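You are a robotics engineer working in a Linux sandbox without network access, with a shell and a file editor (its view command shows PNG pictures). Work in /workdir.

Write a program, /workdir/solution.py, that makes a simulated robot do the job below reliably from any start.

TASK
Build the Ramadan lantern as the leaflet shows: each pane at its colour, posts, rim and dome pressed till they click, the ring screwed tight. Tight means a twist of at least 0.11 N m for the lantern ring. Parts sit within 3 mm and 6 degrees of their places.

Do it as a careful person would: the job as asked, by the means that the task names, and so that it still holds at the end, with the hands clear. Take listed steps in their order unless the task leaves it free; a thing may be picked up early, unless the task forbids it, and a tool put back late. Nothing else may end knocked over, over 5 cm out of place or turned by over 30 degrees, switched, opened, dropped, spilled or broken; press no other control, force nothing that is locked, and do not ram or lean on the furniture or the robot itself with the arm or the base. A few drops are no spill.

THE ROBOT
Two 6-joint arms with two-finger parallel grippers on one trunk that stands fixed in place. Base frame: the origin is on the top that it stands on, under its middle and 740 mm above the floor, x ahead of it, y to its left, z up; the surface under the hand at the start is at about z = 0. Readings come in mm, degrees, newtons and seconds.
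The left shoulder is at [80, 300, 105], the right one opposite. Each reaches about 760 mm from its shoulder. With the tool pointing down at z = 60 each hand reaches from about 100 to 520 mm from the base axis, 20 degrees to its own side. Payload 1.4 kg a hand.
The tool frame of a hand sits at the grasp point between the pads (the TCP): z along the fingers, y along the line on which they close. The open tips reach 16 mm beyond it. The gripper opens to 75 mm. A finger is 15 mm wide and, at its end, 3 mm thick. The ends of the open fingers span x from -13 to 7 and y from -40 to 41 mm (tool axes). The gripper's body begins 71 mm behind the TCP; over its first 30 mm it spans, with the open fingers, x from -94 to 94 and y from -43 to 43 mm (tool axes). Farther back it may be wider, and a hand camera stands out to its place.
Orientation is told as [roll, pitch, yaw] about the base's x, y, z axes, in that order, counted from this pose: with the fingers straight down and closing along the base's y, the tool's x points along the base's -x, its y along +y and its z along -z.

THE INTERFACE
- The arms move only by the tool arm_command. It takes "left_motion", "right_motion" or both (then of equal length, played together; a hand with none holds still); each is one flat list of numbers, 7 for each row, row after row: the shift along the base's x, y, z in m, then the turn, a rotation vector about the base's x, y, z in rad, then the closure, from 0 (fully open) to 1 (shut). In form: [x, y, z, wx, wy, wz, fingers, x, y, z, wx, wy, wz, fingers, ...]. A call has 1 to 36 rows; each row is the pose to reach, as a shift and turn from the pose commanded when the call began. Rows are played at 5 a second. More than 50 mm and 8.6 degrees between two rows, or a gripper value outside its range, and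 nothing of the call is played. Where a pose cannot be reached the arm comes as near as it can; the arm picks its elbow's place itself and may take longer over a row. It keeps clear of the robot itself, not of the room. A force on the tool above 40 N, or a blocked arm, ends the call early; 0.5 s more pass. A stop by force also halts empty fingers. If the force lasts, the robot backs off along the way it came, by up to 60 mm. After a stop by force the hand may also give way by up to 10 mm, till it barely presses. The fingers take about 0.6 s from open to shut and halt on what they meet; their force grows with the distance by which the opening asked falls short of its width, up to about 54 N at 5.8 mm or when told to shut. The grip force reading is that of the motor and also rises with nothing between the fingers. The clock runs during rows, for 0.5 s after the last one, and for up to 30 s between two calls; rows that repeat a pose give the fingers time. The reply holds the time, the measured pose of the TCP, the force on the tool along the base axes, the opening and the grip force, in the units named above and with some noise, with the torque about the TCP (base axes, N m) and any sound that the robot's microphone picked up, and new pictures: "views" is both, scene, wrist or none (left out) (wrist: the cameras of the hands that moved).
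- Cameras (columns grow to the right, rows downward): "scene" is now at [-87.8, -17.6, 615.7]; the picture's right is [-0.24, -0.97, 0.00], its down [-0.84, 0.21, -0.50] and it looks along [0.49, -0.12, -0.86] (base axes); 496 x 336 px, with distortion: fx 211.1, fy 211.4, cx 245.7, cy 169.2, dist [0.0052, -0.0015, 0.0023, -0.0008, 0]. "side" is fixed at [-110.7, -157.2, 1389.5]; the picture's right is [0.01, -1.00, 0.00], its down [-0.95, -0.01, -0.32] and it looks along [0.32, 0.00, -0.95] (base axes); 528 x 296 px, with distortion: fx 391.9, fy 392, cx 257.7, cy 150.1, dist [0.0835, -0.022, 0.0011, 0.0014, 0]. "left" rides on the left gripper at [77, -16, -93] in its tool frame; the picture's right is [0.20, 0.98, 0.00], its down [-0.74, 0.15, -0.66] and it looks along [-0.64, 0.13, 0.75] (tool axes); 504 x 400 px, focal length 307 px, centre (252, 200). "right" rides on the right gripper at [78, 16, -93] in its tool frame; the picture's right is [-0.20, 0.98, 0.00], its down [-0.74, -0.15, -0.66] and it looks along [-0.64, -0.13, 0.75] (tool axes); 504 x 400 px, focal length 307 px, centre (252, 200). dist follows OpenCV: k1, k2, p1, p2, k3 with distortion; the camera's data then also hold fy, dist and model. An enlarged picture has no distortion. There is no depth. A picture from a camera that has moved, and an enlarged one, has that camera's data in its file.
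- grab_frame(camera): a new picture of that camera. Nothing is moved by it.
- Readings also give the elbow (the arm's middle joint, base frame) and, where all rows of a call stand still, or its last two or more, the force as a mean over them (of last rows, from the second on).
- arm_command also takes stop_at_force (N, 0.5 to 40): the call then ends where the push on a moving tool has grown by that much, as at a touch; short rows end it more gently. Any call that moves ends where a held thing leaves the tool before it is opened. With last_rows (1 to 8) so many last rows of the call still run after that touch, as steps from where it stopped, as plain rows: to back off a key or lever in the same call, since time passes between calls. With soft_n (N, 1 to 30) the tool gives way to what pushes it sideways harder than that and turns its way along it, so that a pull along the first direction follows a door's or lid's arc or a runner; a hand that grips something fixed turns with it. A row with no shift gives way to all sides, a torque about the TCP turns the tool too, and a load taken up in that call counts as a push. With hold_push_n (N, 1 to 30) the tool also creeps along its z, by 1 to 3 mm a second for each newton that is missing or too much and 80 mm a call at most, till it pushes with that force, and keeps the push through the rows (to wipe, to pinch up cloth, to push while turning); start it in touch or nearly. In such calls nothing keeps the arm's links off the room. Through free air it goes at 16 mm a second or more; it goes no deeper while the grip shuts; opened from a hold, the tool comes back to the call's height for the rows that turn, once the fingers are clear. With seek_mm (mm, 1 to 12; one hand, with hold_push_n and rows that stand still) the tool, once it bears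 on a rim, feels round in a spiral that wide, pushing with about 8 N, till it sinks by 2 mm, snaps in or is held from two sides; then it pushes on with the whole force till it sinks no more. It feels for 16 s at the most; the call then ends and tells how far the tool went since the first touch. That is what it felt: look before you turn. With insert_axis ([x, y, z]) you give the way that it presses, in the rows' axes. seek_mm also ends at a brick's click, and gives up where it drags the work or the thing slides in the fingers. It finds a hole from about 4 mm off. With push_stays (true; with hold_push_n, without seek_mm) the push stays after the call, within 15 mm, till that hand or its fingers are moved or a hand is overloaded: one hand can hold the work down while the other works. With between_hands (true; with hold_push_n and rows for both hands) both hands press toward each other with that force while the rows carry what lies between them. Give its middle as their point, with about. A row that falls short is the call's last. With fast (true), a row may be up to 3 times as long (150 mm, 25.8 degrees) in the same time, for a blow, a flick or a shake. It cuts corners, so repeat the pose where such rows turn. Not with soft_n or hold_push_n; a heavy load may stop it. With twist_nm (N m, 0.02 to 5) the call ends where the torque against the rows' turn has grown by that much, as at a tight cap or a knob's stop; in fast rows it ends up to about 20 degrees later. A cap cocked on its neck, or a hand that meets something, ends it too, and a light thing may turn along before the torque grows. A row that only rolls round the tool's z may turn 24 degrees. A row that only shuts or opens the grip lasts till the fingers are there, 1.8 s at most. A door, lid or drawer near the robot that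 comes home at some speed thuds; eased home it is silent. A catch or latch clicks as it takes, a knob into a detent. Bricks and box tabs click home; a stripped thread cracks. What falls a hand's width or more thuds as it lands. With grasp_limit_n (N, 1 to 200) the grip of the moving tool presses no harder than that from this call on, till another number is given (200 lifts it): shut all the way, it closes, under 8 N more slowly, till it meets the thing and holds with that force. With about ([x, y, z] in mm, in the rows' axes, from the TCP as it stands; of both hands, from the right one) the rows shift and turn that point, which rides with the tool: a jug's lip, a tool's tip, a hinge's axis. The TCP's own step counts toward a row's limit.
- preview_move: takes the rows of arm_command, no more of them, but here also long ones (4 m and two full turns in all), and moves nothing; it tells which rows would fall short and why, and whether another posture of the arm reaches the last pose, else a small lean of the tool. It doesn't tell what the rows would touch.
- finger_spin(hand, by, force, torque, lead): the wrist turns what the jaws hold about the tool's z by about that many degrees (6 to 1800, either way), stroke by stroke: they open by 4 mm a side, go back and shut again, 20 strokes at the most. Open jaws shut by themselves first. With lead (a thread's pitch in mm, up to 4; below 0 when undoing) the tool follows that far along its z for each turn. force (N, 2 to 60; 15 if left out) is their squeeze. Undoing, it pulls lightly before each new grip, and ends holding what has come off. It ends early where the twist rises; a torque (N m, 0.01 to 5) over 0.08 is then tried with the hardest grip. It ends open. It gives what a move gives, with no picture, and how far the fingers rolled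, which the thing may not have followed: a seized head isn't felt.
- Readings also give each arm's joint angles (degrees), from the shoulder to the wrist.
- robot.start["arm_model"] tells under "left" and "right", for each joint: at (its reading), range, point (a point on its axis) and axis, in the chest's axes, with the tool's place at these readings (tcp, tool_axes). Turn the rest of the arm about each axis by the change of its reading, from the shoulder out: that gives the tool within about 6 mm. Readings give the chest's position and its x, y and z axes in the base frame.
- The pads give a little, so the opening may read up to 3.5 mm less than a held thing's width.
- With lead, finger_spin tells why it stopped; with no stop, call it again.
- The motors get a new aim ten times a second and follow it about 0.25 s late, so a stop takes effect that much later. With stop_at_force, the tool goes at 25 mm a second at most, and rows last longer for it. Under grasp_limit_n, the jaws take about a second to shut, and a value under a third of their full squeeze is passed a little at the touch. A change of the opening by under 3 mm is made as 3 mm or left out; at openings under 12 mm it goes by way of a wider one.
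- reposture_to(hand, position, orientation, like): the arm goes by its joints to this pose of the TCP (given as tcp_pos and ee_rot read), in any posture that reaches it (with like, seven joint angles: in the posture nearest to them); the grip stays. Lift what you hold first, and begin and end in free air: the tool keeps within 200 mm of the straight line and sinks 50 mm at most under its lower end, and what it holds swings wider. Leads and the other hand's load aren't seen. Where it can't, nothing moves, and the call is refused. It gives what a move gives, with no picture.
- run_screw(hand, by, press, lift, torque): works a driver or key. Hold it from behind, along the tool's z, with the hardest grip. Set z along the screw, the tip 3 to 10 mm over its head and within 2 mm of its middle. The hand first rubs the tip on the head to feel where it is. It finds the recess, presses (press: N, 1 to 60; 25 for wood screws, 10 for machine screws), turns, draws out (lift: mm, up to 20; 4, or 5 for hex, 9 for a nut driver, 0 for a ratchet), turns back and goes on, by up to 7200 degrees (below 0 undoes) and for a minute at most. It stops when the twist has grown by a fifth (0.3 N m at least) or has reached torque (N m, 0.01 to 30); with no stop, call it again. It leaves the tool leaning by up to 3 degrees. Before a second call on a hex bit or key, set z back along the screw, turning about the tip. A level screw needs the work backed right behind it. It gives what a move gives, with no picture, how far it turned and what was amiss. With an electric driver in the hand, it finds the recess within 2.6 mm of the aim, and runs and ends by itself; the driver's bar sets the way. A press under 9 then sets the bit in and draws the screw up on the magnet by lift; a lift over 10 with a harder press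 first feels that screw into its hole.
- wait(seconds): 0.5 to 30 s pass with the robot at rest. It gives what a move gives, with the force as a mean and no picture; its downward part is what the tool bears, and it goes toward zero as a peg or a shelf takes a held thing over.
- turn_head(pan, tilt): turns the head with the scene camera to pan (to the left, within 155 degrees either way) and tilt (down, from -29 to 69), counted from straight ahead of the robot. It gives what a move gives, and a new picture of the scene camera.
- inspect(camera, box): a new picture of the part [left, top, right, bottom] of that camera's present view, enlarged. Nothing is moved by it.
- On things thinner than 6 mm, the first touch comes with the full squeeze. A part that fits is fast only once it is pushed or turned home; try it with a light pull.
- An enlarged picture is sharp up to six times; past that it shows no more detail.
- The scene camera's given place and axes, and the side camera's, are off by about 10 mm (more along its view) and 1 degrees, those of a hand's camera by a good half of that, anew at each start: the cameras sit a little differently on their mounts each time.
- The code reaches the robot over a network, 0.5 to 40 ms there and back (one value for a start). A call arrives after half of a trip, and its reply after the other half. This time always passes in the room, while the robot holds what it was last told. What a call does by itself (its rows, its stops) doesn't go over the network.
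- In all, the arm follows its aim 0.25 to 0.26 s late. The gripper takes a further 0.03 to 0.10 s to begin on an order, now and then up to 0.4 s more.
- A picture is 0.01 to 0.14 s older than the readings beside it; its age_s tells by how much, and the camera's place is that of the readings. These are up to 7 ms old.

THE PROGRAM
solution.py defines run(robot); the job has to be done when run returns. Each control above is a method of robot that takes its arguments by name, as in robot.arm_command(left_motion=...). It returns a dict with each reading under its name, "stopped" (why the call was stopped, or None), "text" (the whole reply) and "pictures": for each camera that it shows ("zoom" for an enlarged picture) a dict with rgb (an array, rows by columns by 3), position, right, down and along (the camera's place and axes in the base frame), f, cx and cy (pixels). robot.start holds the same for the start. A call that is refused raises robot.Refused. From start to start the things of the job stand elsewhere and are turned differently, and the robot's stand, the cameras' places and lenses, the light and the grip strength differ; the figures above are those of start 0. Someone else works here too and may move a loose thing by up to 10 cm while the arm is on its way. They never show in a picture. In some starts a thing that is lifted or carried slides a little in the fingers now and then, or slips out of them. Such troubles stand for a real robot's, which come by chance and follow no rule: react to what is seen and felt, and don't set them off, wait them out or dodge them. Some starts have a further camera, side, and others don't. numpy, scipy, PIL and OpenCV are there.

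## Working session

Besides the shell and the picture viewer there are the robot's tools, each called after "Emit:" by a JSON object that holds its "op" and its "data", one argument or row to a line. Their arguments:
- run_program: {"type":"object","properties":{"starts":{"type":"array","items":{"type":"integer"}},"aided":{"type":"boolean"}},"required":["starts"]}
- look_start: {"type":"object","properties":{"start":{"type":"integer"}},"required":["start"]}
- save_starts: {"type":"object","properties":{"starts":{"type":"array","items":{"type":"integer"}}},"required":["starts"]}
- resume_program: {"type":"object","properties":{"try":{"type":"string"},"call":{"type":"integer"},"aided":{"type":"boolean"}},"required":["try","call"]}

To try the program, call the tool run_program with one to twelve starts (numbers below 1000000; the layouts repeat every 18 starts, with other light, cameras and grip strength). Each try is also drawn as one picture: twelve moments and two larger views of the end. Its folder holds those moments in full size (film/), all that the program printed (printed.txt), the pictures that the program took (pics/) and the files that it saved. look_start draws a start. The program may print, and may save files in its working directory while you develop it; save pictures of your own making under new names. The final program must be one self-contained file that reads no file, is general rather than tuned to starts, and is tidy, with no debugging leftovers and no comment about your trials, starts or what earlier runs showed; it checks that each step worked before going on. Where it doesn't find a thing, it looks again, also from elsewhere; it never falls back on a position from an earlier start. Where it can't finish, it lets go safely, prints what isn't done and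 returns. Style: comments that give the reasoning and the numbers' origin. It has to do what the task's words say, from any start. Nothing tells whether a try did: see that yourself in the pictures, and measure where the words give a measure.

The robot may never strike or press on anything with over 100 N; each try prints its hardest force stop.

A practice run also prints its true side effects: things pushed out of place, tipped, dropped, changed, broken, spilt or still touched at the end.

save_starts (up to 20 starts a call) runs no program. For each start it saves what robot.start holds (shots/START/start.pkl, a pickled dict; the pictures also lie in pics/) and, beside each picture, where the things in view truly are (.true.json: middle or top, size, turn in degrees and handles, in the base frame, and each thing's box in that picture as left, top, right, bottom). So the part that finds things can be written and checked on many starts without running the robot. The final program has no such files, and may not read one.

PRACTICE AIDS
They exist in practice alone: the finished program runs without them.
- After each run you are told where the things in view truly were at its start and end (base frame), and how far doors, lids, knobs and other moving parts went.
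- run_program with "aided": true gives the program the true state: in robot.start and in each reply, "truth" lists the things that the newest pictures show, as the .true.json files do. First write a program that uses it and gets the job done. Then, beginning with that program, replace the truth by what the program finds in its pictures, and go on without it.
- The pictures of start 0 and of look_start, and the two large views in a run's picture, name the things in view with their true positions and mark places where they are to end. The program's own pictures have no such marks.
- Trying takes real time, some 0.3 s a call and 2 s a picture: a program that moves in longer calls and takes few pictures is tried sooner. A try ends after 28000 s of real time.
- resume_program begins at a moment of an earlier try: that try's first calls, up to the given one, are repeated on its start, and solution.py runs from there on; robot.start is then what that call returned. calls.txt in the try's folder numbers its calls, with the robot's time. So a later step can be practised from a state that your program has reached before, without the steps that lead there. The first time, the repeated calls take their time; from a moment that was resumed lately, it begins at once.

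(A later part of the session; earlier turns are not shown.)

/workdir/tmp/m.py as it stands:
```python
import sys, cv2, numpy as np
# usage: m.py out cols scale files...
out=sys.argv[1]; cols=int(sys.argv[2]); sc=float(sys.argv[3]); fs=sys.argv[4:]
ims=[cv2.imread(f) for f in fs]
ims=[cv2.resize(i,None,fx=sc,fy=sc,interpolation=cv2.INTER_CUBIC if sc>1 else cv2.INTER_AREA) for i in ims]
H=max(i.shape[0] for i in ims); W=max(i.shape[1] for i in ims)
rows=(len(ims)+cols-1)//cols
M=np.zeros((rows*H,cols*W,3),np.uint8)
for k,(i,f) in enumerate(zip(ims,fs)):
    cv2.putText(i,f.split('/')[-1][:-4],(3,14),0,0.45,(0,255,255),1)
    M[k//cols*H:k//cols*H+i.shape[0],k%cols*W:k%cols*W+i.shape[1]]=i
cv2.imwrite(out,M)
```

```bash
cd /workdir && cat dev/see.py
```

```text
# ---------------------------------------------------------------- shapes

def circle(r, z, n=36, phase=0.0):
    a = np.radians(np.arange(n) * 360.0 / n + phase)
    return np.stack([r * np.cos(a), r * np.sin(a), np.full(n, float(z))], 1)


def lathe(profile, n=36):
    return np.vstack([circle(r, z, n) for r, z in profile])


def block(x, y, z):
    return np.array([[a, b, c] for a in x for b in y for c in z], float)


class Piece:
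    """A convex lump of one colour or, given a normal, a flat patch on a lump's surface.

    A rough piece covers what lies behind it, but its outline is not good enough to measure by."""

    def __init__(self, colour, points, normal=None, rough=False):
        self.colour, self.points, self.normal, self.rough = colour, np.asarray(points, float), normal, rough

    def placed(self, T):
        normal = None if self.normal is None else T[:3, :3] @ self.normal
        return Piece(self.colour, apply(T, self.points), normal, self.rough)

    def faces(self):
        return np.unique(ConvexHull(self.points).equations.round(5), axis=0)

    def hides(self, eye, points, grow):
        """Whether the lump, grown by so many mm, lies between the eye and each of the points."""
        height = self.faces[:, :3] @ eye + self.faces[:, 3] - grow
        rate = (points - eye) @ self.faces[:, :3].T
        t = -height / np.where(rate == 0, 1e-9, rate)
        enter = np.where(rate < 0, t, 0).max(1)
        return enter < np.minimum(np.where(rate >= 0, t, 1).min(1), 1)

    def gap(self, points):
        """How far the points (3 x n) are from the lump at least."""
        return np.maximum((self.faces[:, :3] @ points + self.faces[:, 3:]).max(0), box_gap(points, self.points))


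def box_gap(points, cloud):
    beyond = np.maximum(cloud.min(0)[:, None] - points, points - cloud.max(0)[:, None])
    return np.sqrt(np.sum(np.maximum(beyond, 0) ** 2, 0)) + np.minimum(beyond.max(0), 0)


def hidden(eye, points, blockers, grow=1.0):
    """Which of the points this eye cannot see for the blockers, a list of (pieces, pose)."""
    out = np.zeros(len(points), bool)
    for pieces, T in blockers:
        back = inv(T)
        origin, local = apply(back, eye), apply(back, points)
        for q in pieces:
            if q.normal is None:
                out |= q.hides(origin, local, grow)
    return out


# ---------------------------------------------------------------- pictures

def pale(u, v):
    return ramp(-np.abs(u - 0.08), -0.26, -0.17) * ramp(-np.abs(v - 0.1), -0.36, -0.25)


# How much a pixel looks like each material, from u = ln(R/G), v = ln(G/B) and l = ln(brightness), all
# counted from the table's own grey. Brass has u 0.3 and v 0.9, wood 0.3 and 0.45; wax and the walls
# are only 0.2 warmer (u + v) than the table, and the leaflet's paper 0.12.
MATERIALS = {
    'gold': lambda u, v, l: ramp(v + 0.4 * u, 0.38, 0.78) * ramp(u, -0.35, -0.1) * ramp(v - u, -0.5, -0.1),
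    'brass': lambda u, v, l: ramp(v - 0.5 * u, 0.3, 0.55) * ramp(u, -0.35, -0.1),
    'wood': lambda u, v, l: ramp(u + v, 0.25, 0.6) * ramp(u, 0.05, 0.15) * ramp(-np.abs(v - u - 0.15), -0.6, -0.3),
    'red': lambda u, v, l: ramp(u - 0.6 * v, 0.04, 0.55),
    'green': lambda u, v, l: ramp(-u, -0.04, 0.35) * ramp(v, 0.0, 0.2),
    'blue': lambda u, v, l: ramp(-v - 0.4 * u, -0.03, 0.5),
    'teal': lambda u, v, l: ramp(-u, 0.0, 0.3) * ramp(v, -0.5, -0.3) * ramp(-v, -0.5, -0.3),
    'wax': lambda u, v, l: ramp(u + v, -0.03, 0.2) * pale(u, v) * ramp(l, -1.1, -0.7),
    'white': lambda u, v, l: ramp(l, -0.3, 0.7) * pale(u, v),
    'pale': lambda u, v, l: pale(u, v),
    'paper': lambda u, v, l: ramp(u + v, 0.03, 0.1) * ramp(-u - v, -0.21, -0.14),
    'wall': lambda u, v, l: ramp(u + v, 0.13, 0.19) * ramp(-u - v, -0.5, -0.4),
    'table': lambda u, v, l: ramp(-np.abs(u + v - 0.02), -0.15, -0.09) * pale(u, v),
    'glass': lambda u, v, l: np.max([MATERIALS[colour](u, v, l) for colour in ('red', 'green', 'blue')], 0),
    'gap': lambda u, v, l: 1 - MATERIALS['gold'](u, v, l),
    'bore': lambda u, v, l: ramp(-l, 0.3, 2.5),
    'dark': lambda u, v, l: ramp(-l, -0.1, 1.1) * ramp(-np.abs(u) - np.abs(v), -0.8, -0.5),
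}
WAXY = ['wax', 'white']
TABLE_SPOTS = block(np.arange(80, 420, 10), np.arange(-400, 400, 10), (0,))


class View:
    """One picture with its camera; T is that camera's pose, and the arms in it are its blockers."""

    def __init__(self, pic, T, blockers=(), grey=(0.04, 0.05, 4.9)):
        self.place(T)
        self.blockers = list(blockers)
        self.f, self.c = float(pic['f']), np.array([pic['cx'], pic['cy']], float)
        self.rgb = cv2.GaussianBlur(np.asarray(pic['rgb'], np.float32), (0, 0), 0.8)
        self.h, self.w = self.rgb.shape[:2]
        logs = np.log(self.rgb + 3.0)
        uvl = np.dstack([logs[..., 0] - logs[..., 1], logs[..., 1] - logs[..., 2], logs.mean(2)])
        spots = self.project(TABLE_SPOTS)
        spots = spots[self.inside(spots)]
        seen = sample(uvl, spots) if len(spots) else np.zeros((0, 3))
        seen = seen[(np.abs(seen[:, :2] - 0.05).max(1) < 0.17) & (seen[:, 2] > 4.35)]
        self.grey = np.median(seen, 0) if len(seen) > 40 else np.array(grey)
        self.uvl = (uvl - self.grey).astype(np.float16)
        self.maps = {}

    def place(self, T):
        self.T, self.o, self.R = T, T[:3, 3], T[:3, :3]

    def map(self, colour):
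        if colour not in self.maps:
            self.maps[colour] = MATERIALS[colour.split()[0]](*np.moveaxis(self.uvl.astype(np.float32), 2, 0)).astype(np.float32)
        return self.maps[colour]

    def project(self, P):
        d = (np.asarray(P, float) - self.o) @ self.R
        return self.c + self.f * d[..., :2] / np.maximum(d[..., 2:], 1.0)

    def depth(self, P):
        return (np.asarray(P, float) - self.o) @ self.R[:, 2]

    def inside(self, uv, border=2):
        return (uv[..., 0] > border) & (uv[..., 0] < self.w - 1 - border) & \
               (uv[..., 1] > border) & (uv[..., 1] < self.h - 1 - border)

    def mask(self, clouds, grow=0):
        """Where the convex hulls of these point clouds lie in the picture."""
        m = np.zeros((self.h, self.w), np.uint8)
        for P in clouds:
            P = P[self.depth(P) > 5]
            if len(P) > 2:
                hull = cv2.convexHull(np.clip(self.project(P), -2e4, 2e4).astype(np.float32))
                cv2.fillConvexPoly(m, np.round(hull * 8).astype(np.int32), 1, shift=3)
        if grow >= 1:
            k = 2 * int(grow) + 1
            m = cv2.dilate(m, cv2.getStructuringElement(cv2.MORPH_ELLIPSE, (k, k)))
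        return m


def sample(image, uv):
    flat = np.asarray(uv, np.float32).reshape(-1, 2)
    grid = np.resize(flat, (len(flat) // 512 + 1, 512, 2))     # remap takes no side over 32767
    out = cv2.remap(image, grid[..., 0], grid[..., 1], cv2.INTER_LINEAR, borderMode=cv2.BORDER_REPLICATE)
    return out.reshape((-1,) + image.shape[2:])[:len(flat)].reshape(np.shape(uv)[:-1] + image.shape[2:])


def outline(view, model, T, blockers=(), spacing=5.0):
    """Points (in the part's frame) on the borders of the model's colours as this view sees them.

    Returns the points, their outward normals in the picture and their colours."""
    eye = apply(inv(T), view.o)
    pieces = [q for q in model if q.normal is None or q.normal @ unit(eye - q.points.mean(0)) > 0.1]
    world = [apply(T, q.points) for q in pieces]
    # Where the model borders on its own colour, there is no edge to be seen.
    around = list(zip(pieces, world)) + [(q, apply(B, q.points)) for lumps, B in blockers for q in lumps]
    own = {c: view.mask([P for q, P in around if q.colour == c]) for c in {q.colour for q in pieces}}
    patches = view.mask([P for q, P in zip(pieces, world) if q.normal is not None], 3)
    points, normals, colours = [np.zeros((0, 3))], [np.zeros((0, 2))], []
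    for q, P in zip(pieces, world):
        depth = view.depth(P)
        if q.rough or depth.min() < 8:
            continue
        uv = view.project(P)
        ring = cv2.convexHull(uv.astype(np.float32), returnPoints=False).ravel()
        nxt = np.roll(ring, -1)
        side = uv[nxt] - uv[ring]
        length = np.maximum(np.linalg.norm(side, axis=1), 1e-9)
        ends = np.cumsum(length)
        step = np.clip(ends[-1] / 24, 2.0, max(spacing, ends[-1] / 2000))
        s = np.arange(step / 2, ends[-1], step)
        k = np.searchsorted(ends, s)
        a = 1 - (ends[k] - s) / length[k]
        i, j = ring[k], nxt[k]
        b = (a * depth[i] / (a * depth[i] + (1 - a) * depth[j]))[:, None]
        at = uv[i] + a[:, None] * side[k]
        n = np.stack([side[k, 1], -side[k, 0]], 1) / length[k, None]
        n *= np.sign(np.sum(n * (at - uv.mean(0)), 1))[:, None]
        keep = view.inside(at, 5)
        at, n, spots = at[keep], n[keep], ((1 - b) * q.points[i] + b * q.points[j])[keep]
        px, out = np.round(at).astype(int), np.round(at + 2.5 * n).astype(int)
        keep = own[q.colour][out[:, 1], out[:, 0]] == 0
        if q.normal is None:
            keep &= patches[px[:, 1], px[:, 0]] == 0
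        points.append(spots[keep])
        normals.append(n[keep])
        colours += [q.colour] * int(keep.sum())
    points = np.vstack(points)
    keep = ~hidden(view.o, apply(T, points[:, :3]), view.blockers + list(blockers))
    keep &= ~hidden(eye, points[:, :3], [(model, np.eye(4))], -0.6)
    return points[keep], np.vstack(normals)[keep], np.array(colours, object)[keep]


def find_edges(view, uv, n, colours, reach):
    """Along each normal, how far off the material really ends (px), and how clearly (0 to 1)."""
    reach = int(math.ceil(reach))
    s = np.arange(-reach - 3, reach + 4)
    along = np.stack([-n[:, 1], n[:, 0]], 1)
    grid = uv[:, None, None] + s[None, :, None, None] * n[:, None, None] \
        + np.array([-1.5, 0, 1.5])[None, None, :, None] * along[:, None, None]
    m = np.zeros(grid.shape[:2], np.float32)
    for c in set(colours):
        m[colours == c] = sample(view.map('pale' if c in WAXY else c), grid[colours == c]).mean(2)

    def sides(a):
        return (a[:, :-6] + a[:, 1:-5] + a[:, 2:-4]) / 3, (a[:, 4:-2] + a[:, 5:-1] + a[:, 6:]) / 3

    # A flat face is evenly lit, so its outer edge, or that of a bore in it, is where the shade departs from its own.
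    logs = np.log(sample(view.rgb, grid).mean(2) + 3.0)
    face, bore = np.array([c.endswith('face') for c in colours], bool), colours == 'bore'

    def departure(rows, end):
        return ramp(np.linalg.norm(logs[rows] - logs[rows, end].mean(1, keepdims=True), axis=2), 0.08, 0.3)

    m[face] = ramp(m[face, :3].mean(1, keepdims=True), 0, 0.5) * (1 - departure(face, slice(3)))
    m[bore] = departure(bore, slice(-3, None))
    # Before a ground of its own colour, a part shows only by a change of shade. That counts for less on
    # shiny parts, but it is all there is to tell wax from the table and the walls.
    inner, outer = sides(m)
    shade = np.linalg.norm(np.subtract(*sides(logs)), axis=2)
    step = np.maximum(inner - outer, np.where(np.isin(colours, WAXY), 1, 0.3)[:, None] * np.minimum(inner, outer) * ramp(shade, 0.05, 0.45))
    step[~view.inside(grid[:, 3:-3, 1], 3)] = 0
    best = np.argmax(step * (1 - 0.4 * (s[3:-3] / reach) ** 2), 1)
    clear = step[np.arange(len(uv)), best]
    off = s[3:-3][best].astype(float)
    # The fine place comes from the plain colours, where blur is symmetric.
    t = np.arange(-4, 4.5, 0.5)
    for _ in range(2):
        rgb = sample(view.rgb, uv[:, None] + (off[:, None] + t)[..., None] * n[:, None])
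        a, b = rgb[:, :3].mean(1), rgb[:, -3:].mean(1)
        share = np.einsum('ijk,ik->ij', rgb[:, 3:-3] - b[:, None], a - b) / (np.sum((a - b) ** 2, 1)[:, None] + 1e-3)
        off += np.clip(0.5 * (np.clip(share, 0, 1) - 0.5).sum(1), -1.0, 1.0)
    return off, clear


def best_shift(view, uv, n, colours, radius, blur):
    """The shift of the whole outline (px) at which most of it lies on its material's border."""
    step = max(1.0, blur / 1.5, radius / 30)
    g = np.arange(-radius, radius + step, step)
    shifts = np.stack(np.meshgrid(g, g), -1).reshape(-1, 2)
    score = np.zeros(len(shifts))
    every = max(1, len(uv) // 150)
    uv, n, colours = uv[::every], n[::every], colours[::every]
    for c in set(colours):
        m = cv2.GaussianBlur(view.map(c), (0, 0), blur / 1.5)
        at, d = uv[colours == c][:, None] + shifts, blur * n[colours == c][:, None]
        contrast = np.clip(sample(m, at - d) - sample(m, at + d), 0, 1)
        if c in WAXY:
            logs = cv2.GaussianBlur(np.log(view.rgb + 3.0), (0, 0), blur / 3)
            shade = np.linalg.norm(sample(logs, at - d / 2) - sample(logs, at + d / 2), axis=2)
            contrast = 0.3 * contrast + ramp(shade, 0.03, 0.2) * sample(view.map('pale'), at - d)
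        score += contrast.sum(0)
    score *= 1 - 0.25 * np.sum(shifts ** 2, 1) / radius ** 2
    return shifts[np.argmax(score)]


class Body:
    """A model whose pose T is to be fitted to pictures.

    shift (mm) and tilt (degrees) tell how far the guess may be off, along and about the axes of frame. After the
    fit, shown tells how many of its outline points were in sight, count and share how many of them lie on true
    edges, and cov how sure the pose is."""

    def __init__(self, model, guess, shift, tilt, frame=None, blockers=()):
        self.model, self.guess, self.blockers = model, guess, blockers
        self.frame = guess if frame is None else frame
        self.sigma = np.concatenate([np.broadcast_to(shift, 3), np.radians(np.broadcast_to(tilt, 3))])
        self.middle = np.vstack([q.points for q in model]).mean(0)
        self.x, self.shown, self.count, self.share, self.cov = np.zeros(6), 0, 0, 0.0, None

    @property
    def motion(self):
        return self.frame @ pose(turn(self.x[3:]), self.x[:3]) @ inv(self.frame)

    @property
    def T(self):
        return small(sixes(self.motion @ self.guess))       # this keeps rounding from skewing the axes

    def rates(self, points, directions):
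        """How far each of the six freedoms carries these points along these directions."""
        d = directions @ self.frame[:3, :3]
        return np.c_[d, np.cross(apply(inv(self.frame), points) - self.x[:3], d)]

    def good(self, share=0.5, count=25):
        return self.share >= share and self.count >= count


def adjust(bodies, edges, width):
    """Least squares for the bodies' poses, in which edges much more than width mm off lose their say."""
    sigma = np.concatenate([b.sigma for b in bodies])
    for _ in range(4):
        H, g = np.diag(sigma ** -2.0), -np.concatenate([b.x for b in bodies]) / sigma ** 2
        for view, body, carrier, spots, n, target, weight in edges:
            eye = view.T if carrier is None else carrier.motion @ view.T
            P = apply(body.T, spots)
            d = apply(inv(eye), P)
            r = np.sum((target - view.c - view.f * d[:, :2] / d[:, 2:]) * n, 1)
            k = view.f / d[:, 2]
            dP = k[:, None] * np.c_[n, -np.sum(n * d[:, :2], 1) / d[:, 2]] @ eye[:3, :3].T
            J = np.hstack([b.rates(P, dP) * ((b is body) - (b is carrier)) for b in bodies])
            # Neighbouring points share their errors, so each counts as if it were good to 1.5 px only,
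            # or to 0.4 mm where that is more: the models are no better.
            w = weight / (1 + (r / np.maximum(0.6, width * k)) ** 2) ** 2 / np.maximum(1.5, 0.4 * k) ** 2
            H, g = H + J.T @ (J * w[:, None]), g + J.T @ (w * r)
        cov = np.linalg.inv(H)
        for i, (b, dx) in enumerate(zip(bodies, (cov @ g).reshape(-1, 6))):
            b.x = np.r_[b.x[:3] + dx[:3], Rot.from_matrix(turn(dx[3:]) @ turn(b.x[3:])).as_rotvec()]
            b.cov = cov[6 * i:6 * i + 6, 6 * i:6 * i + 6]


def fit_together(sights, search=0.0, reach=3.0):
    """Move bodies until their outlines lie on the edges in the views.

    Each sight is a view, a body seen in it, and None or another body that carries the view's camera along.
    search (mm) is how far to look for a body as a whole, reach (mm) how far for each edge."""
    bodies = list(dict.fromkeys(body for _, body, _ in sights))
    for part in (None,) * (search > 0) + (1.0, 1.0, 0.6, 0.35, 0.2, 0.0):
        edges, hits = [], {body: [] for body in bodies}
        for view, body, carrier in sights:
            T = body.T if carrier is None else inv(carrier.motion) @ body.T
            spots, n, colours = outline(view, body.model, T, body.blockers)
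            if len(spots) < 6:
                continue
            uv = view.project(apply(T, spots))
            k = view.f / max(view.depth(apply(T, body.middle)), 60.0)
            if part is None:
                move = best_shift(view, uv, n, colours, search * k, max(1.5, 0.6 * reach * k))
                edges.append((view, body, carrier, spots, n, uv + move, 0.2))
            else:
                off, clear = find_edges(view, uv, n, colours, max(3.0, reach * part * k))
                edges.append((view, body, carrier, spots, n, uv + off[:, None] * n, ramp(clear, 0.1, 0.35)))
                hits[body] += list((clear > 0.17) & (np.abs(off) < max(1.2, 0.4 * k)))
        adjust(bodies, edges, 1e3 if part is None else max(0.7 * reach * part, 0.25))
    for body in bodies:
        body.shown, body.count = len(hits[body]), int(np.sum(hits[body]))
        body.share = body.count / max(body.shown, 1)


def fit(views, model, guess, shift=10.0, tilt=3.0, search=0.0, frame=None, blockers=(), reach=3.0):
    body = Body(model, guess, shift, tilt, frame, blockers)
    fit_together([(view, body, None) for view in views], search, reach)
    return body
```

```bash
cd /workdir && cat tmp/w3.py | head -40; cat tmp/f.sh; cat tmp/tr.py | head -20; grep -h "TEXT" runs/039_start*/log.txt | sed 's/^c[0-9]* *//' | cut -c1-170 | sed 's/[0-9.]\+/N/g' | sort | uniq -c | sort -rn | head -20
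```

```text
exec(open('/workdir/tmp/rp.py').read())
def prof(views,outward,offsets):
    line = offsets[:, None, None] * outward + np.arange(-800, 800, 10)[:, None] * np.cross(Z, outward); s=0
    for v in views:
        table, wall, beyond = (sample(v.map(colour), v.project(line + d * outward)) for colour, d in (('table', -4), ('wall', 4), ('wall', 16)))
        shown = v.inside(v.project(line)) & (line[..., 0] > 0)
        s=s+np.sum(table * np.minimum(wall, beyond) * shown, 1)
    return s
ims=[]
for run in RUNS:
    c=[int(l.split()[0][1:]) for l in open(f'/workdir/runs/{run}/log.txt') if 'survey_table' in l][-1]
    calls=[k for k in picmap(run) if k>c][:8]; V=[view_at(run,k,'scene') for k in calls]; s=run[-2:]
    for way,near in ((X, 400), (Y, 330), (-Y, 330)):
        off=np.arange(near,850,2.); yaws=np.arange(-4,4.1,.5); P=np.array([prof(V,apply(rz(y),way),off) for y in yaws]); i,j=np.unravel_index(P.argmax(),P.shape)
        s+=' | %.1f %d (%.0f; straight %.0f at %d)'%(yaws[i],off[j],P.max(),P[8].max(),off[P[8].argmax()])
        if way is X and run[-2:] in ('40','46','53'):
            v=V[6]; im=draw(v,[]); o=apply(rz(yaws[i]),way)
            for p in v.project(off[j]*o+np.arange(-200,500,20)[:,None]*np.cross(Z,o)): cv2.circle(im,tuple(p.round().astype(int)),1,(0,0,255),-1)
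            ims.append(im)
    print(s)
mont(ims,3)
#!/bin/bash
# f.sh run_start from-pattern count [exclude]
grep -v "^c[0-9]*    #" /workdir/runs/$1/log.txt | awk "/$2/{f=1} f" | grep -v "${4:-see scene\|  far \| lantern \[}" | cut -c1-${W:-150} | head -$3; echo
import sys,ast
run,name,a,b=sys.argv[1],sys.argv[2],int(sys.argv[3]),int(sys.argv[4]); last=None
for l in open(f'/workdir/runs/{run}/truth.txt'):
    c,r=l.split(' ',1)
    if a<=int(c)<=b:
        t=[(x[0],x[1],x[2]) for x in eval(r) if any(n in x[0] for n in name.split(','))]
        s=' '.join('%s %s %s'%(x[0].split()[-1],x[1],x[2]) for x in t)
        if s!=last and s: print(c,s); last=s
   1348 TEXT ['stops so far: N'] 
    509 TEXT ['hardest press of base, trunk or arm so far: N N', 'stops so far: N'] 
     31 TEXT ['right hand out of reach, approached as far as the arm can: row N (row N: the arm would meet the other arm; short by N mm and N degrees)'] 
     23 TEXT ['heard: snap'] 
     22 TEXT ['the left forearm leant on something, up to N N'] 
     21 TEXT ['heard: snap', 'stops so far: N'] 
     20 TEXT ['the left forearm leant on something, up to N N', 'hardest press of base, trunk or arm so far: N N', 'stops so far: N'] 
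      9 TEXT ['the left forearm leant on something, up to N N', 'stops so far: N'] 
      7 TEXT ['stops so far: N, the hardest at N N'] 
      6 TEXT ['heard: snap', 'hardest press of base, trunk or arm so far: N N', 'stops so far: N'] 
      3 TEXT ['the left forearm leant on something, up to N N', 'stops so far: N', 'stopped in row N (left hand): the arm was blocked; the commanded pose is now the measured one
      2 TEXT ['stopped in row N (right hand): the torque grew by the amount asked; the commanded pose is now the measured one'] 
      2 TEXT ['right hand out of reach, approached as far as the arm can: row N (row N: joint N at its end (N is at the shoulder); short by N mm and N degrees)'] 
      1 TEXT ['the right forearm leant on something, up to N N', 'stops so far: N'] 
      1 TEXT ['the left forearm leant on something, up to N N', 'stops so far: N', 'stopped in row N (left hand): the arm was blocked (forearm on something outside); the command
      1 TEXT ['the left forearm leant on something, up to N N', 'stops so far: N', 'stopped in row N (left hand): the arm was blocked (forearm on something outside); the comman
      1 TEXT ['stops so far: N, the hardest at N N', 'stopped in row N (right hand): the force on the tool passed its limit at N N (the readings are from after the stop); the c
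      1 TEXT ['stops so far: N', 'stopped in row N (right hand): the torque grew by the amount asked; the commanded pose is now the measured one'] 
      1 TEXT ['stops so far: N', 'stopped in row N (right hand): the held thing left the tool; the commanded pose is now the measured one'] 
      1 TEXT ['stops so far: N', 'stopped in row N (right hand): the arm was blocked; the commanded pose is now the measured one'] 
```

```bash
cd /workdir && grep -n "=====\|TROUBLE" runs/039_start36/log.txt | cut -c1-150 | head -40
```

```text
1:c2 ===== survey_room base 0 3.90 
21:c40 ===== survey_table base 0 72.40 
47:c63 ===== set_base base 0 79.40 
55:c69 ===== shift rim 0 79.40 
88:c124 ===== set_part candle 0 224.40 
129:c158 ===== set_part blue pane 0 269.60 
177:c196 ===== set_part green pane 0 313.90 
275:c274 TROUBLE green pane the green pane finds no way into its place pecks:1706 < set_pane:2008 < set_part:2240 < guarded:2343 
276:c274 ===== set_part green pane 1 424.00 
361:c345 TROUBLE green pane the green pane finds no way into its place pecks:1706 < set_pane:2008 < set_part:2240 < guarded:2343 
362:c345 ===== set_part green pane 2 519.70 
447:c410 TROUBLE green pane the green pane finds no way into its place pecks:1706 < set_pane:2008 < set_part:2240 < guarded:2343 
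448:c410 ===== set_part green pane 3 606.00 
533:c480 TROUBLE green pane the green pane finds no way into its place pecks:1706 < set_pane:2008 < set_part:2240 < guarded:2343 
534:c480 ===== set_part green pane 4 699.80 
618:c547 TROUBLE green pane the green pane finds no way into its place pecks:1706 < set_pane:2008 < set_part:2240 < guarded:2343 
620:c555 ===== set_part red pane 0 810.90 
658:c587 ===== set_part red pane 0 848.00 
665:c592 ===== pull pane rack 0 848.00 
666:c592 TROUBLE pane rack no hand can take the red pane pull_rack:1921 < guarded:2343 
667:c592 ===== pull pane rack 1 848.00 
669:c594 TROUBLE pane rack no hand can take the red pane pull_rack:1921 < guarded:2343 
670:c594 TROUBLE red pane no success with the pane rack in 2 tries persist:1818 < persist:2349 < make_room:1937 < fetch:1989 < set_pane:2005 < set_par
671:c594 ===== set_part red pane 1 854.20 
711:c631 ===== set_part green pane 0 907.60 
749:c661 ===== set_part blue pane 0 955.00 
781:c689 ===== set_part post 0 1011.20 
816:c720 ===== set_part post 0 1053.00 
823:c725 ===== pull post rack 0 1053.00 
874:c769 ===== set_part post 0 1117.70 
949:c827 ===== set_part post 0 1180.40 
998:c868 ===== set_part post 0 1231.90 
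1043:c907 ===== set_part post 0 1284.30 
1082:c941 ===== set_part rim 0 1329.10 
1145:c992 ===== set_part dome 0 1400.30 
1188:c1027 ===== set_part crown 0 1445.20 
1226:c1056 ===== set_part ring 0 1483.20 
```

```bash
cd /workdir && sed -n 177,240p runs/039_start36/log.txt | grep -v "TEXT\|see scene" | cut -c1-170; python3 tmp/tr.py 039_start36 "green,base" 196 250 | cut -c1-200 | head -30
```

```text
c196 ===== set_part green pane 0 313.90 
c201 grasp green pane 35.67 left [-3 0 97.7 180 35 180.] [-17.1 15.4 96.5 33.8 5.8 7.4] 
c203 see left green pane [487.3 184.5 3.9 2.6 -0.2 -7.5] [2.1 2.7 1.3 2 -0.6 0.3] 0.64 79 #88@203
c205 see left green pane [486.8 184 3.6 2.4 -0.1 -7.4] [-0.43 -0.59 -0.28 -0.13 0.05 0.09] 0.70 94 #89@205
c206 at grasp [1.09 0.48 0.84 0.19 -0.06 -0.05] 
c207 closed 3.00 54.40 
c208 lifted 3.00 
c210 watch 1 79 [-0.23 0.93 -0.29] 2.03 1.00 
c211 lantern [1.1 0.17 0.83] [-0.12 0.33 0.5] 0.87 118 
c212   far scene [-0.41 0.92 -1.03] 0.90 197 
c213   far right [0.9 2.8 -0.8] 0.82 157 
c213 held 0 [1.6 1.7 -2.] [-4.2 -0.3 -4.9] 0.80 197 rel [-40.6 -17.5 46.9 1.4 -0.5 -54.7] 
c213    #90@211
c213    #91@212
c213    #92@213
c215 lantern [-0.25 1.65 0.54] [-0.09 0.06 -0.46] 0.83 129 
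c216   far scene [-0.34 -0.37 -0.68] 0.76 197 
c217   far right [1.19 1.2 -1.27] 0.85 173 
c217 held 0 [0.14 -0.07 -0.14] [0.31 0.66 -0.17] 0.62 177 rel [-45.3 -26.8 37.1 -0.9 6.5 -59.] 
c217    #93@215
c217    #94@216
c217    #95@217
c219 hover 5.13 [-0.94 0.37 -0.63 0.19 -0.05 -0.2] 
c220 lantern [-0.74 -0.34 -1.02] [0.02 -0.02 0.] 0.80 144 
c221   far scene [0.47 -0.03 -0.05] 0.72 192 
c222   far right [1.88 1.74 -0.12] 0.84 174 
c222 held 0 [-0.08 0.06 -0.09] [0.11 -0.87 0.16] 0.62 185 rel [-42.5 -21.5 35.5 -0.1 5.1 -60.6] 
c222    #96@220
c222    #97@221
c222    #98@222
c224 hover 1.32 [0.54 1.4 -1.01 0.1 0.11 0.11] 
c225 peck [0 0.] -2.06 [-0.33 0.89 0.39 0.1 -0.18 -0.05] [1.1 -1 4.9] 
c226 rub 1.60 -0.44 [-0.27 -0.1 1.59 -0.46 -0.39 -0.44] [-0.3 1.8 0.4] 
c227 rub 3.20 -1.78 [0.48 -1.16 1.67 -0.69 -0.47 -0.16] [-0.3 1.8 0.8] 
c230 lantern [0.26 -0.34 0.85] [-0.23 -0.03 -0.05] 0.79 144 
c231   far scene [0.09 0.41 -0.6] 0.73 194 
c232   far right [1.6 2.1 -0.9] 0.83 171 
c232 held 0 [-0.08 -0.27 0.22] [0.15 0.02 0.31] 0.57 162 rel [-44.7 -20.1 34.2 -0 6.2 -60.7] 
c232    #99@230
c232    #100@231
c232    #101@232
c234 hover 2.27 [0.42 1 -0.35 0.11 0 0.24] 
c235 peck [0 0.] -0.72 [0.14 -0.21 -0.26 0.09 0.09 -0.43] [-0.7 -0.8 3.9] 
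c236 rub 1.60 -0.03 [2 -2.7 1.2 -1 -0.3 -0.3] [-1 1.4 -0.1] 
c237 rub 3.20 -1.03 [1.6 -3.7 1.1 -0.8 -0.2 -0.4] [-0.3 1.7 -0.9] 
c240 lantern [-0.16 -0.3 0.07] [-0.13 0.18 -0.18] 0.79 142 
c241   far scene [0.21 0.68 -0.6] 0.75 196 
c242   far right [1.7 2.3 -1.] 0.84 169 
c242 held 0 [-0.04 -0.2 0.13] [0.12 0.87 0.16] 0.58 162 rel [-43.1 -22.6 35.5 -0.2 7 -60.2] 
c242    #102@240
c242    #103@241
c242    #104@242
c244 hover 2.03 [-0 -0 0.15 0.13 -0.24 -0.18] 
c245 peck [2.5 0.] 3.90 [1.7 4.1 -3.3 0 0.2 0.2] [0.3 -3.3 0.8] 
c247 lowered [0.5 2.3 11.8 -0.6 -0.4 -0.3] [-2.9 1 11.] 
c250 lantern [-0.14 0.45 0.13] [-0.12 0.09 -0.18] 0.81 146 
c251   far scene [0.4 0.14 -0.72] 0.73 193 
c252   far right [1.73 1.8 -1.02] 0.83 169 
c252 held 0 [0.01 0.19 -0.21] [0.24 -0.71 0.25] 0.62 176 rel [-42.9 -22.3 36.5 -0.7 5.1 -60.3] 
196 base [206.0, 21.0, 19.0] -62.0 pane [482.0, 224.0, 56.0] -7.0 pane [477.0, 183.0, 56.0] -7.0
208 base [206.0, 21.0, 19.0] -62.0 pane [482.0, 224.0, 56.0] -7.0 pane [477.0, 183.0, 85.0] -7.0
209 base [206.0, 21.0, 19.0] -62.0 pane [482.0, 224.0, 56.0] -7.0 pane [258.0, -59.0, 324.0] -11.0
210 base [206.0, 21.0, 19.0] -62.0 pane [482.0, 224.0, 56.0] -7.0 pane [200.0, -26.0, 97.0] -3.0
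214 base [206.0, 21.0, 19.0] -62.0 pane [482.0, 224.0, 56.0] -7.0 pane [212.0, -33.0, 87.0] -7.0
218 base [206.0, 21.0, 19.0] -62.0 pane [482.0, 224.0, 56.0] -7.0 pane [209.0, -30.0, 85.0] -8.0
219 base [206.0, 21.0, 19.0] -62.0 pane [482.0, 224.0, 56.0] -7.0 pane [207.0, -29.0, 86.0] -8.0
223 base [206.0, 21.0, 19.0] -62.0 pane [482.0, 224.0, 56.0] -7.0 pane [208.0, -32.0, 88.0] -8.0
224 base [206.0, 21.0, 19.0] -62.0 pane [482.0, 224.0, 56.0] -7.0 pane [208.0, -29.0, 83.0] -8.0
227 base [206.0, 21.0, 19.0] -62.0 pane [482.0, 224.0, 56.0] -7.0 pane [208.0, -30.0, 83.0] -8.0
228 base [206.0, 21.0, 19.0] -62.0 pane [482.0, 224.0, 56.0] -7.0 pane [207.0, -29.0, 85.0] -8.0
229 base [206.0, 21.0, 19.0] -62.0 pane [482.0, 224.0, 56.0] -7.0 pane [206.0, -30.0, 84.0] -8.0
233 base [206.0, 21.0, 19.0] -62.0 pane [482.0, 224.0, 56.0] -7.0 pane [208.0, -28.0, 84.0] -7.0
234 base [206.0, 21.0, 19.0] -62.0 pane [482.0, 224.0, 56.0] -7.0 pane [208.0, -29.0, 85.0] -7.0
235 base [206.0, 21.0, 19.0] -62.0 pane [482.0, 224.0, 56.0] -7.0 pane [208.0, -31.0, 83.0] -8.0
236 base [206.0, 21.0, 19.0] -62.0 pane [482.0, 224.0, 56.0] -7.0 pane [210.0, -31.0, 83.0] -8.0
237 base [206.0, 21.0, 19.0] -62.0 pane [482.0, 224.0, 56.0] -7.0 pane [209.0, -33.0, 83.0] -8.0
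238 base [206.0, 21.0, 19.0] -62.0 pane [482.0, 224.0, 56.0] -7.0 pane [210.0, -36.0, 88.0] -8.0
239 base [206.0, 21.0, 19.0] -62.0 pane [482.0, 224.0, 56.0] -7.0 pane [210.0, -30.0, 86.0] -7.0
243 base [206.0, 21.0, 19.0] -62.0 pane [482.0, 224.0, 56.0] -7.0 pane [210.0, -28.0, 86.0] -7.0
245 base [206.0, 21.0, 19.0] -62.0 pane [482.0, 224.0, 56.0] -7.0 pane [210.0, -26.0, 80.0] -7.0
246 base [206.0, 21.0, 19.0] -62.0 pane [482.0, 224.0, 56.0] -7.0 pane [206.0, -28.0, 81.0] -8.0
247 base [206.0, 21.0, 19.0] -62.0 pane [482.0, 224.0, 56.0] -7.0 pane [205.0, -27.0, 80.0] -8.0
248 base [206.0, 21.0, 19.0] -62.0 pane [482.0, 224.0, 56.0] -7.0 pane [205.0, -27.0, 86.0] -8.0
249 base [206.0, 21.0, 19.0] -62.0 pane [482.0, 224.0, 56.0] -7.0 pane [207.0, -29.0, 87.0] -7.0
```

```bash
cd /workdir && python3 tmp/m.py tmp/o.png 3 1.0 runs/039_start36/v09{6,7,8}.jpg runs/039_start36/v10{2,3,4}.jpg; grep "peck\|rub\|lowered" runs/039_start36/log.txt | awk -F' ' '{c=substr($1,2)+0; if (c>196 && c<550) print}' | cut -c1-110 | grep -v "rub 1.6" | head -60
```

```text
c225 peck [0 0.] -2.06 [-0.33 0.89 0.39 0.1 -0.18 -0.05] [1.1 -1 4.9] 
c227 rub 3.20 -1.78 [0.48 -1.16 1.67 -0.69 -0.47 -0.16] [-0.3 1.8 0.8] 
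c235 peck [0 0.] -0.72 [0.14 -0.21 -0.26 0.09 0.09 -0.43] [-0.7 -0.8 3.9] 
c237 rub 3.20 -1.03 [1.6 -3.7 1.1 -0.8 -0.2 -0.4] [-0.3 1.7 -0.9] 
c245 peck [2.5 0.] 3.90 [1.7 4.1 -3.3 0 0.2 0.2] [0.3 -3.3 0.8] 
c247 lowered [0.5 2.3 11.8 -0.6 -0.4 -0.3] [-2.9 1 11.] 
c259 peck [-1.2 2.2] -1.00 [-1.94 -0.07 0.66 -0.39 -0.35 -0.17] [0.5 -2.1 3.4] 
c261 rub 3.20 -2.00 [-1.4 -2.5 1.7 -0.8 -0.5 -0.5] [-0.2 2.2 -0.7] 
c271 peck [-1.3 -2.2] -1.24 [1.84 -1.9 0.05 -0.25 -0.12 0.18] [0 -1.5 3.] 
c273 rub 3.20 -0.88 [2 -4 1.1 -0.8 -0 0.1] [0.3 1 0.8] 
c274 TROUBLE green pane the green pane finds no way into its place pecks:1706 < set_pane:2008 < set_part:2240 
c291 peck [0 0.] 1.33 [0.36 -1.28 0.3 -0.4 -0.09 -0.03] [-0.1 -0.2 3.] 
c293 rub 3.20 -0.48 [-1.1 -3.5 0.4 -0.5 0.1 -0.6] [-0.9 1.5 0.2] 
c306 peck [0 0.] -1.22 [0.82 0.95 -0.49 0.03 -0.22 0.19] [0.3 -0.9 2.9] 
c308 rub 3.20 -0.79 [3.1 -2.9 0.9 -0.9 -0.5 -0.2] [0.5 1.6 0.3] 
c316 peck [2.5 0.] 1.28 [2.2 0.9 -0.7 -0.3 -0.3 -0.] [0.9 -0.8 4.1] 
c318 rub 3.20 -0.21 [3.1 -2.6 0.3 -1.2 -0.5 0.] [-0.1 1.4 0.5] 
c326 peck [-1.2 2.2] 1.67 [-2.4 3.6 -0.6 0.5 -0.3 -0.1] [0 -0.1 2.6] 
c329 lowered [-0.2 3.1 12.6 -0.1 -0.6 -0.5] [-1.8 0.9 10.7] 
c342 peck [-1.3 -2.2] 0.69 [2.5 -3.5 -0.8 -0.2 -0.7 -0.2] [0.7 0 3.6] 
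c344 rub 3.20 -0.92 [1.7 -6.5 0.8 -1 -0.6 -0.1] [-0.6 2.6 -0.7] 
c345 TROUBLE green pane the green pane finds no way into its place pecks:1706 < set_pane:2008 < set_part:2240 
c367 peck [0 0.] -1.63 [0.61 0.22 0.15 -0.3 -0.18 -0.1] [-1.1 -0.8 2.8] 
c369 rub 3.20 -1.38 [1.55 -1.74 1.41 -0.99 -0.39 -0.48] [0.6 1.5 0.1] 
c376 peck [0 0.] -0.80 [-1.21 -0.09 -0.53 -0.04 0.12 -0.09] [0 -1.1 2.8] 
c378 rub 3.20 -1.01 [2.2 -4.4 1.1 -0.8 -0.3 0.1] [-0.2 1.1 0.6] 
c386 peck [2.5 0.] 0.28 [0.2 2.1 0 0.1 0.1 -0.3] [-2.4 -0.9 4.6] 
c388 rub 3.20 -1.33 [2.4 -2.3 1.6 -1.2 0.1 -0.2] [0.2 1.2 -0.5] 
c399 peck [-1.2 2.2] -0.89 [-2.8 1 -0.4 -0.2 -0.1 -0.1] [0.5 -1.4 2.3] 
c401 rub 3.20 -1.17 [-1.8 -1.04 0.79 -0.54 -0.53 -0.14] [0 2 0.8] 
c407 peck [-1.3 -2.2] -0.79 [1.7 -2.9 1 -0.2 -0.3 -0.3] [-0.2 -0.6 5.3] 
c409 rub 3.20 -1.23 [2.5 -5.7 1.3 -1 -0.5 -0.4] [-0.1 1.5 0.1] 
c410 TROUBLE green pane the green pane finds no way into its place pecks:1706 < set_pane:2008 < set_part:2240 
c432 peck [0 0.] -2.02 [-2.2 0.5 1.7 0.2 0.1 -0.3] [-0.5 -0.4 6.2] 
c434 rub 3.20 -1.86 [-1.28 -1.07 1.66 -0.47 -0.19 -0.12] [0.2 1.1 1.9] 
c442 peck [0 0.] 0.74 [-0.13 0.84 -0.84 -0.09 -0.22 -0.27] [0.5 -0.2 0.2] 
c444 rub 3.20 -0.73 [-0.8 -2.4 0.6 -0.6 -0.2 -0.3] [0.1 2 -0.8] 
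c452 peck [2.5 0.] 0.29 [0.1 3.1 -0 0.2 0.1 -0.1] [-0.6 -0.9 5.1] 
c454 rub 3.20 0.10 [0.38 -1.86 -0.15 -1.03 -0.23 -0.28] [0.1 0.7 -0.4] 
c462 peck [-1.2 2.2] -0.60 [-2.7 -0.7 -1.1 -0.1 -0.1 -0.1] [-0.8 -1.8 2.3] 
c464 rub 3.20 -0.22 [0.1 -3.1 0 -0.8 -0.5 -0.5] [-0.3 1.9 -0.9] 
c477 peck [-1.3 -2.2] 0.32 [1.5 -3 0.3 -0.2 -0.2 0.1] [-0.1 -1.1 3.4] 
c479 rub 3.20 -0.92 [2.1 -6.8 0.9 -1 -0.6 -0.1] [0 1.3 -0.8] 
c480 TROUBLE green pane the green pane finds no way into its place pecks:1706 < set_pane:2008 < set_part:2240 
c497 peck [0 0.] -0.80 [0.05 -0.62 -0.67 -0.54 -0.19 -0.21] [0.6 -0.4 1.9] 
c499 rub 3.20 -0.63 [1 -4.4 0.6 -1.6 -0.3 -0.4] [0.5 0.9 0.] 
c512 peck [0 0.] -1.17 [-0.49 -0.19 0.79 0.04 -0.09 -0.27] [0.6 -0.2 4.7] 
c514 rub 3.20 -2.09 [0.6 -2.2 1.9 -0.8 -0.7 -0.4] [0.6 1.6 0.6] 
c521 peck [2.5 0.] 2.23 [0.5 4.8 -3.4 0.3 0.2 0.2] [0.4 -0.6 3.5] 
c523 lowered [0.8 2.4 12.2 -0.3 -0.7 -0.1] [-0.8 1.5 10.6] 
c531 peck [-1.2 2.2] 0.62 [-1.97 -0.75 -0.74 -0.31 -0.01 0.03] [-0.5 -1 2.3] 
c533 rub 3.20 -1.04 [-1.7 -3.7 0.9 -1.2 0 -0.1] [0 1.7 -1.6] 
c544 peck [-1.3 -2.2] -0.59 [1.1 -3 -0.8 -0.2 -0.2 -0.3] [0.2 -0.4 4.6] 
c546 rub 3.20 -0.29 [2.4 -5.6 0.4 -1.1 -0.4 -0.2] [-0.5 1.8 0.] 
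c547 TROUBLE green pane the green pane finds no way into its place pecks:1706 < set_pane:2008 < set_part:2240 
```

View /workdir/tmp/o.png

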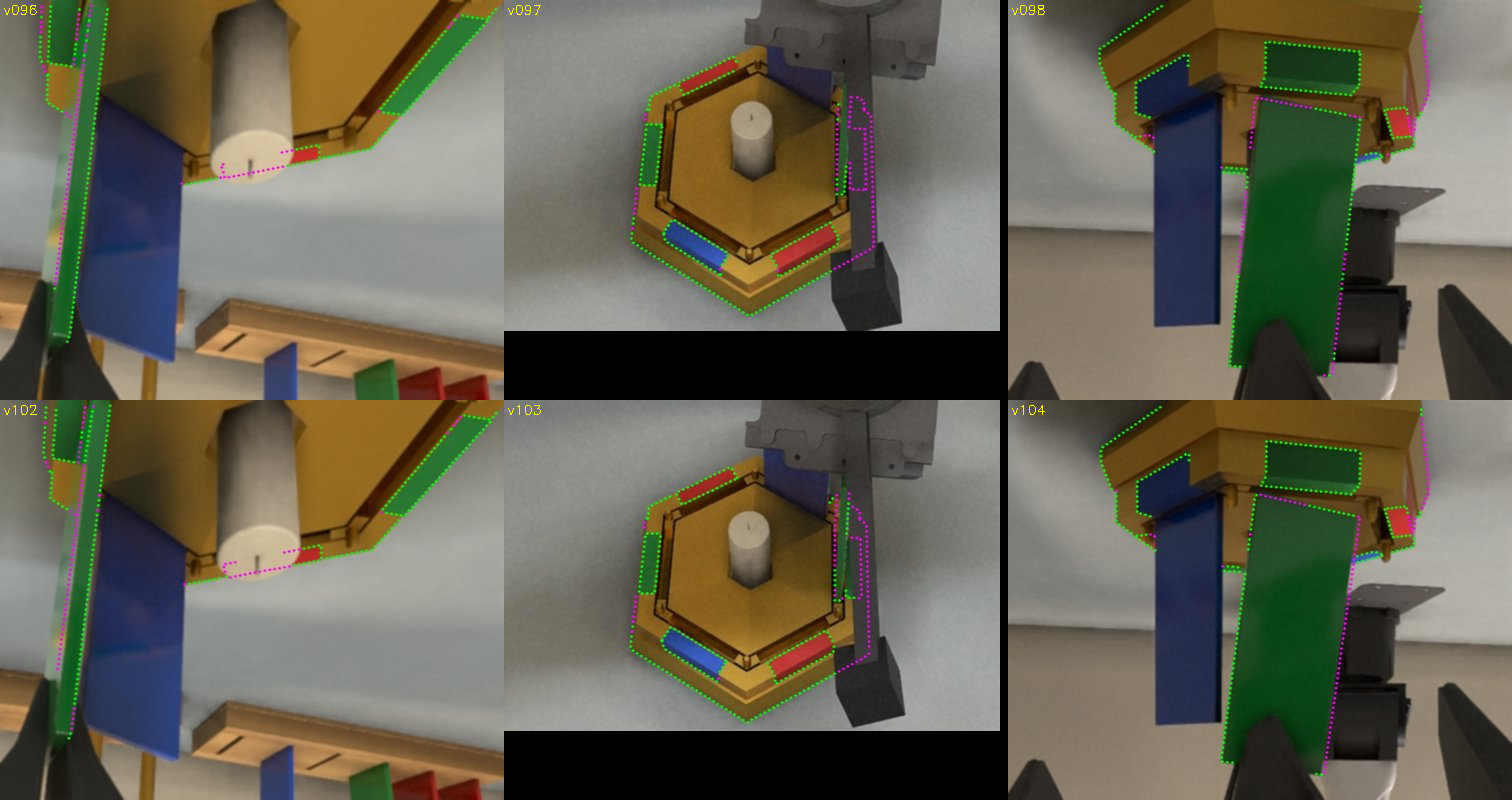

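```bash
cd /workdir && cat dev/dv.py; cat build.sh; grep -n "closed\|lifted\|at grasp\|grasp " runs/039_start43/log.txt | sed -n 1,12p | cut -c1-150; head -c 600 runs/039_start43/truth.txt
```

```text
# offline helpers
import json, pickle, glob, sys, os, time
for _f in ('geo','see','body','parts','room','arm','cell','find','skills','steps'): exec(compile(open(f'/workdir/dev/{_f}.py').read(),_f,'exec'))
np.set_printoptions(precision=2,suppress=True,linewidth=170)
camT=camera_pose
def mkview(p,blockers=(),T=None):
    v=View(p,camT(p) if T is None else T,blockers); v.raw=p['rgb']; return v
def loadpic(f):
    f=f[:-4] if f.endswith('.png') else f
    p=json.load(open(f+'.json')); p['rgb']=cv2.imread(f+'.png')[:,:,::-1]; return p
def load(f,blockers=()): return mkview(loadpic(f),blockers)
def draw(v,items,blockers=(),gain=1.3,sc=1):
    im=np.clip(getattr(v,'raw',v.rgb)[:,:,::-1]*gain,0,255).astype(np.uint8).copy()
    if sc!=1: im=cv2.resize(im,None,fx=sc,fy=sc,interpolation=cv2.INTER_CUBIC)
    for model,T in items:
        X,n,c=outline(v,model,T,blockers)
        if not len(X): continue
        uv=v.project(apply(T,X)); off,cl=find_edges(v,uv,n,c,3); kk=v.f/max(60,np.median(v.depth(apply(T,X))))
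        for p,o,k in zip(uv,off,cl):
            cv2.circle(im,tuple(np.round(((p+0.5)*sc-0.5)*8).astype(int)),6,(0,255,0) if k>0.17 and abs(o)<max(1.2,.4*kk) else (255,0,255),-1,cv2.LINE_AA,3)
    return im
def mont(ims,cols,out='/workdir/tmp/a.png'):
    H=max(i.shape[0] for i in ims); W=max(i.shape[1] for i in ims); rows=(len(ims)+cols-1)//cols
    M=np.zeros((rows*H,cols*W,3),np.uint8)
    for k,i in enumerate(ims): M[k//cols*H:k//cols*H+i.shape[0],k%cols*W:k%cols*W+i.shape[1]]=i
    cv2.imwrite(out,M)
def show(T): return np.r_[T[:3,3],Rot.from_matrix(T[:3,:3]).as_euler('xyz',degrees=True)]
def readT(r,h):
    a=r[h+'_ee_rot']; return shifted(*r[h+'_tcp_pos'])@rz(a[2])@ry(a[1])@rx(a[0])@DOWN
def unkeep(k):
    v=View(k,k['T'],[([Piece(c,p,rough=True) for c,p in m],T) for m,T in k['blockers']]); v.raw=k['rgb']; v.name=k['name']; return v
def truthT(t): return shifted(t['centre'][0], t['centre'][1], t['foot_top_z'][0]) @ rz(t['yaw'])
#!/bin/sh
cd /workdir/dev; cat "$@" > ../solution.py; python3 -m pyflakes ../solution.py 2>/dev/null; python3 -m py_compile ../solution.py
55:c75 at grasp [-1.13 -0.06 0.65 0.01 0.04 -0.06] 
56:c76 closed 51.80 57.60 
80:c110 grasp candle -inf 
82:c112 grasp candle 26.30 right [-4.8 0 50.7 180 50 180.] [43.2 45.7 70.1 14 -2.1 -2.1] 
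85:c119 at grasp [2.8 0.1 -1.3 0 0.7 -0.1] 
86:c120 closed 21.10 58.00 
87:c121 lifted 20.90 
120:c143 grasp red pane 36.57 left [-2.3 0 97.9 180 30 180.] [1.1 8.4 102.9 38.7 -0.1 -0.2] 
122:c145 grasp red pane 36.55 left [-2.3 0 97.9 180 30 180.] [0.9 8.6 102.9 39.6 0.7 -0.9] 
125:c150 at grasp [-0.27 0.62 -0.95 0.08 0.1 0.1] 
126:c151 closed 2.90 58.10 
127:c152 lifted 2.90 
1 [('lantern base', [240.0, -121.0, 19.0], -20.0, [154.0, 133.0, 38.0]), ('lantern candle', [514.0, 118.0, 29.0], -102.0, [22.0, 22.0, 58.0]), ('red pane', [448.0, 348.0, 56.0], 0.0, [42.0, 4.0, 102.0]), ('green pane', [448.0, 268.0, 56.0], 0.0, [42.0, 4.0, 102.0]), ('blue pane', [448.0, 188.0, 56.0], 0.0, [42.0, 4.0, 102.0]), ('red pane', [448.0, 308.0, 56.0], 0.0, [42.0, 4.0, 102.0]), ('green pane', [448.0, 228.0, 56.0], 0.0, [42.0, 4.0, 102.0]), ('blue pane', [448.0, 148.0, 56.0], 0.0, [42.0, 4.0, 102.0]), ('lantern crown', [359.0, -493.0, 6.0], 47.0, [34.0, 34.0, 12.0]), ('lantern post', [
```

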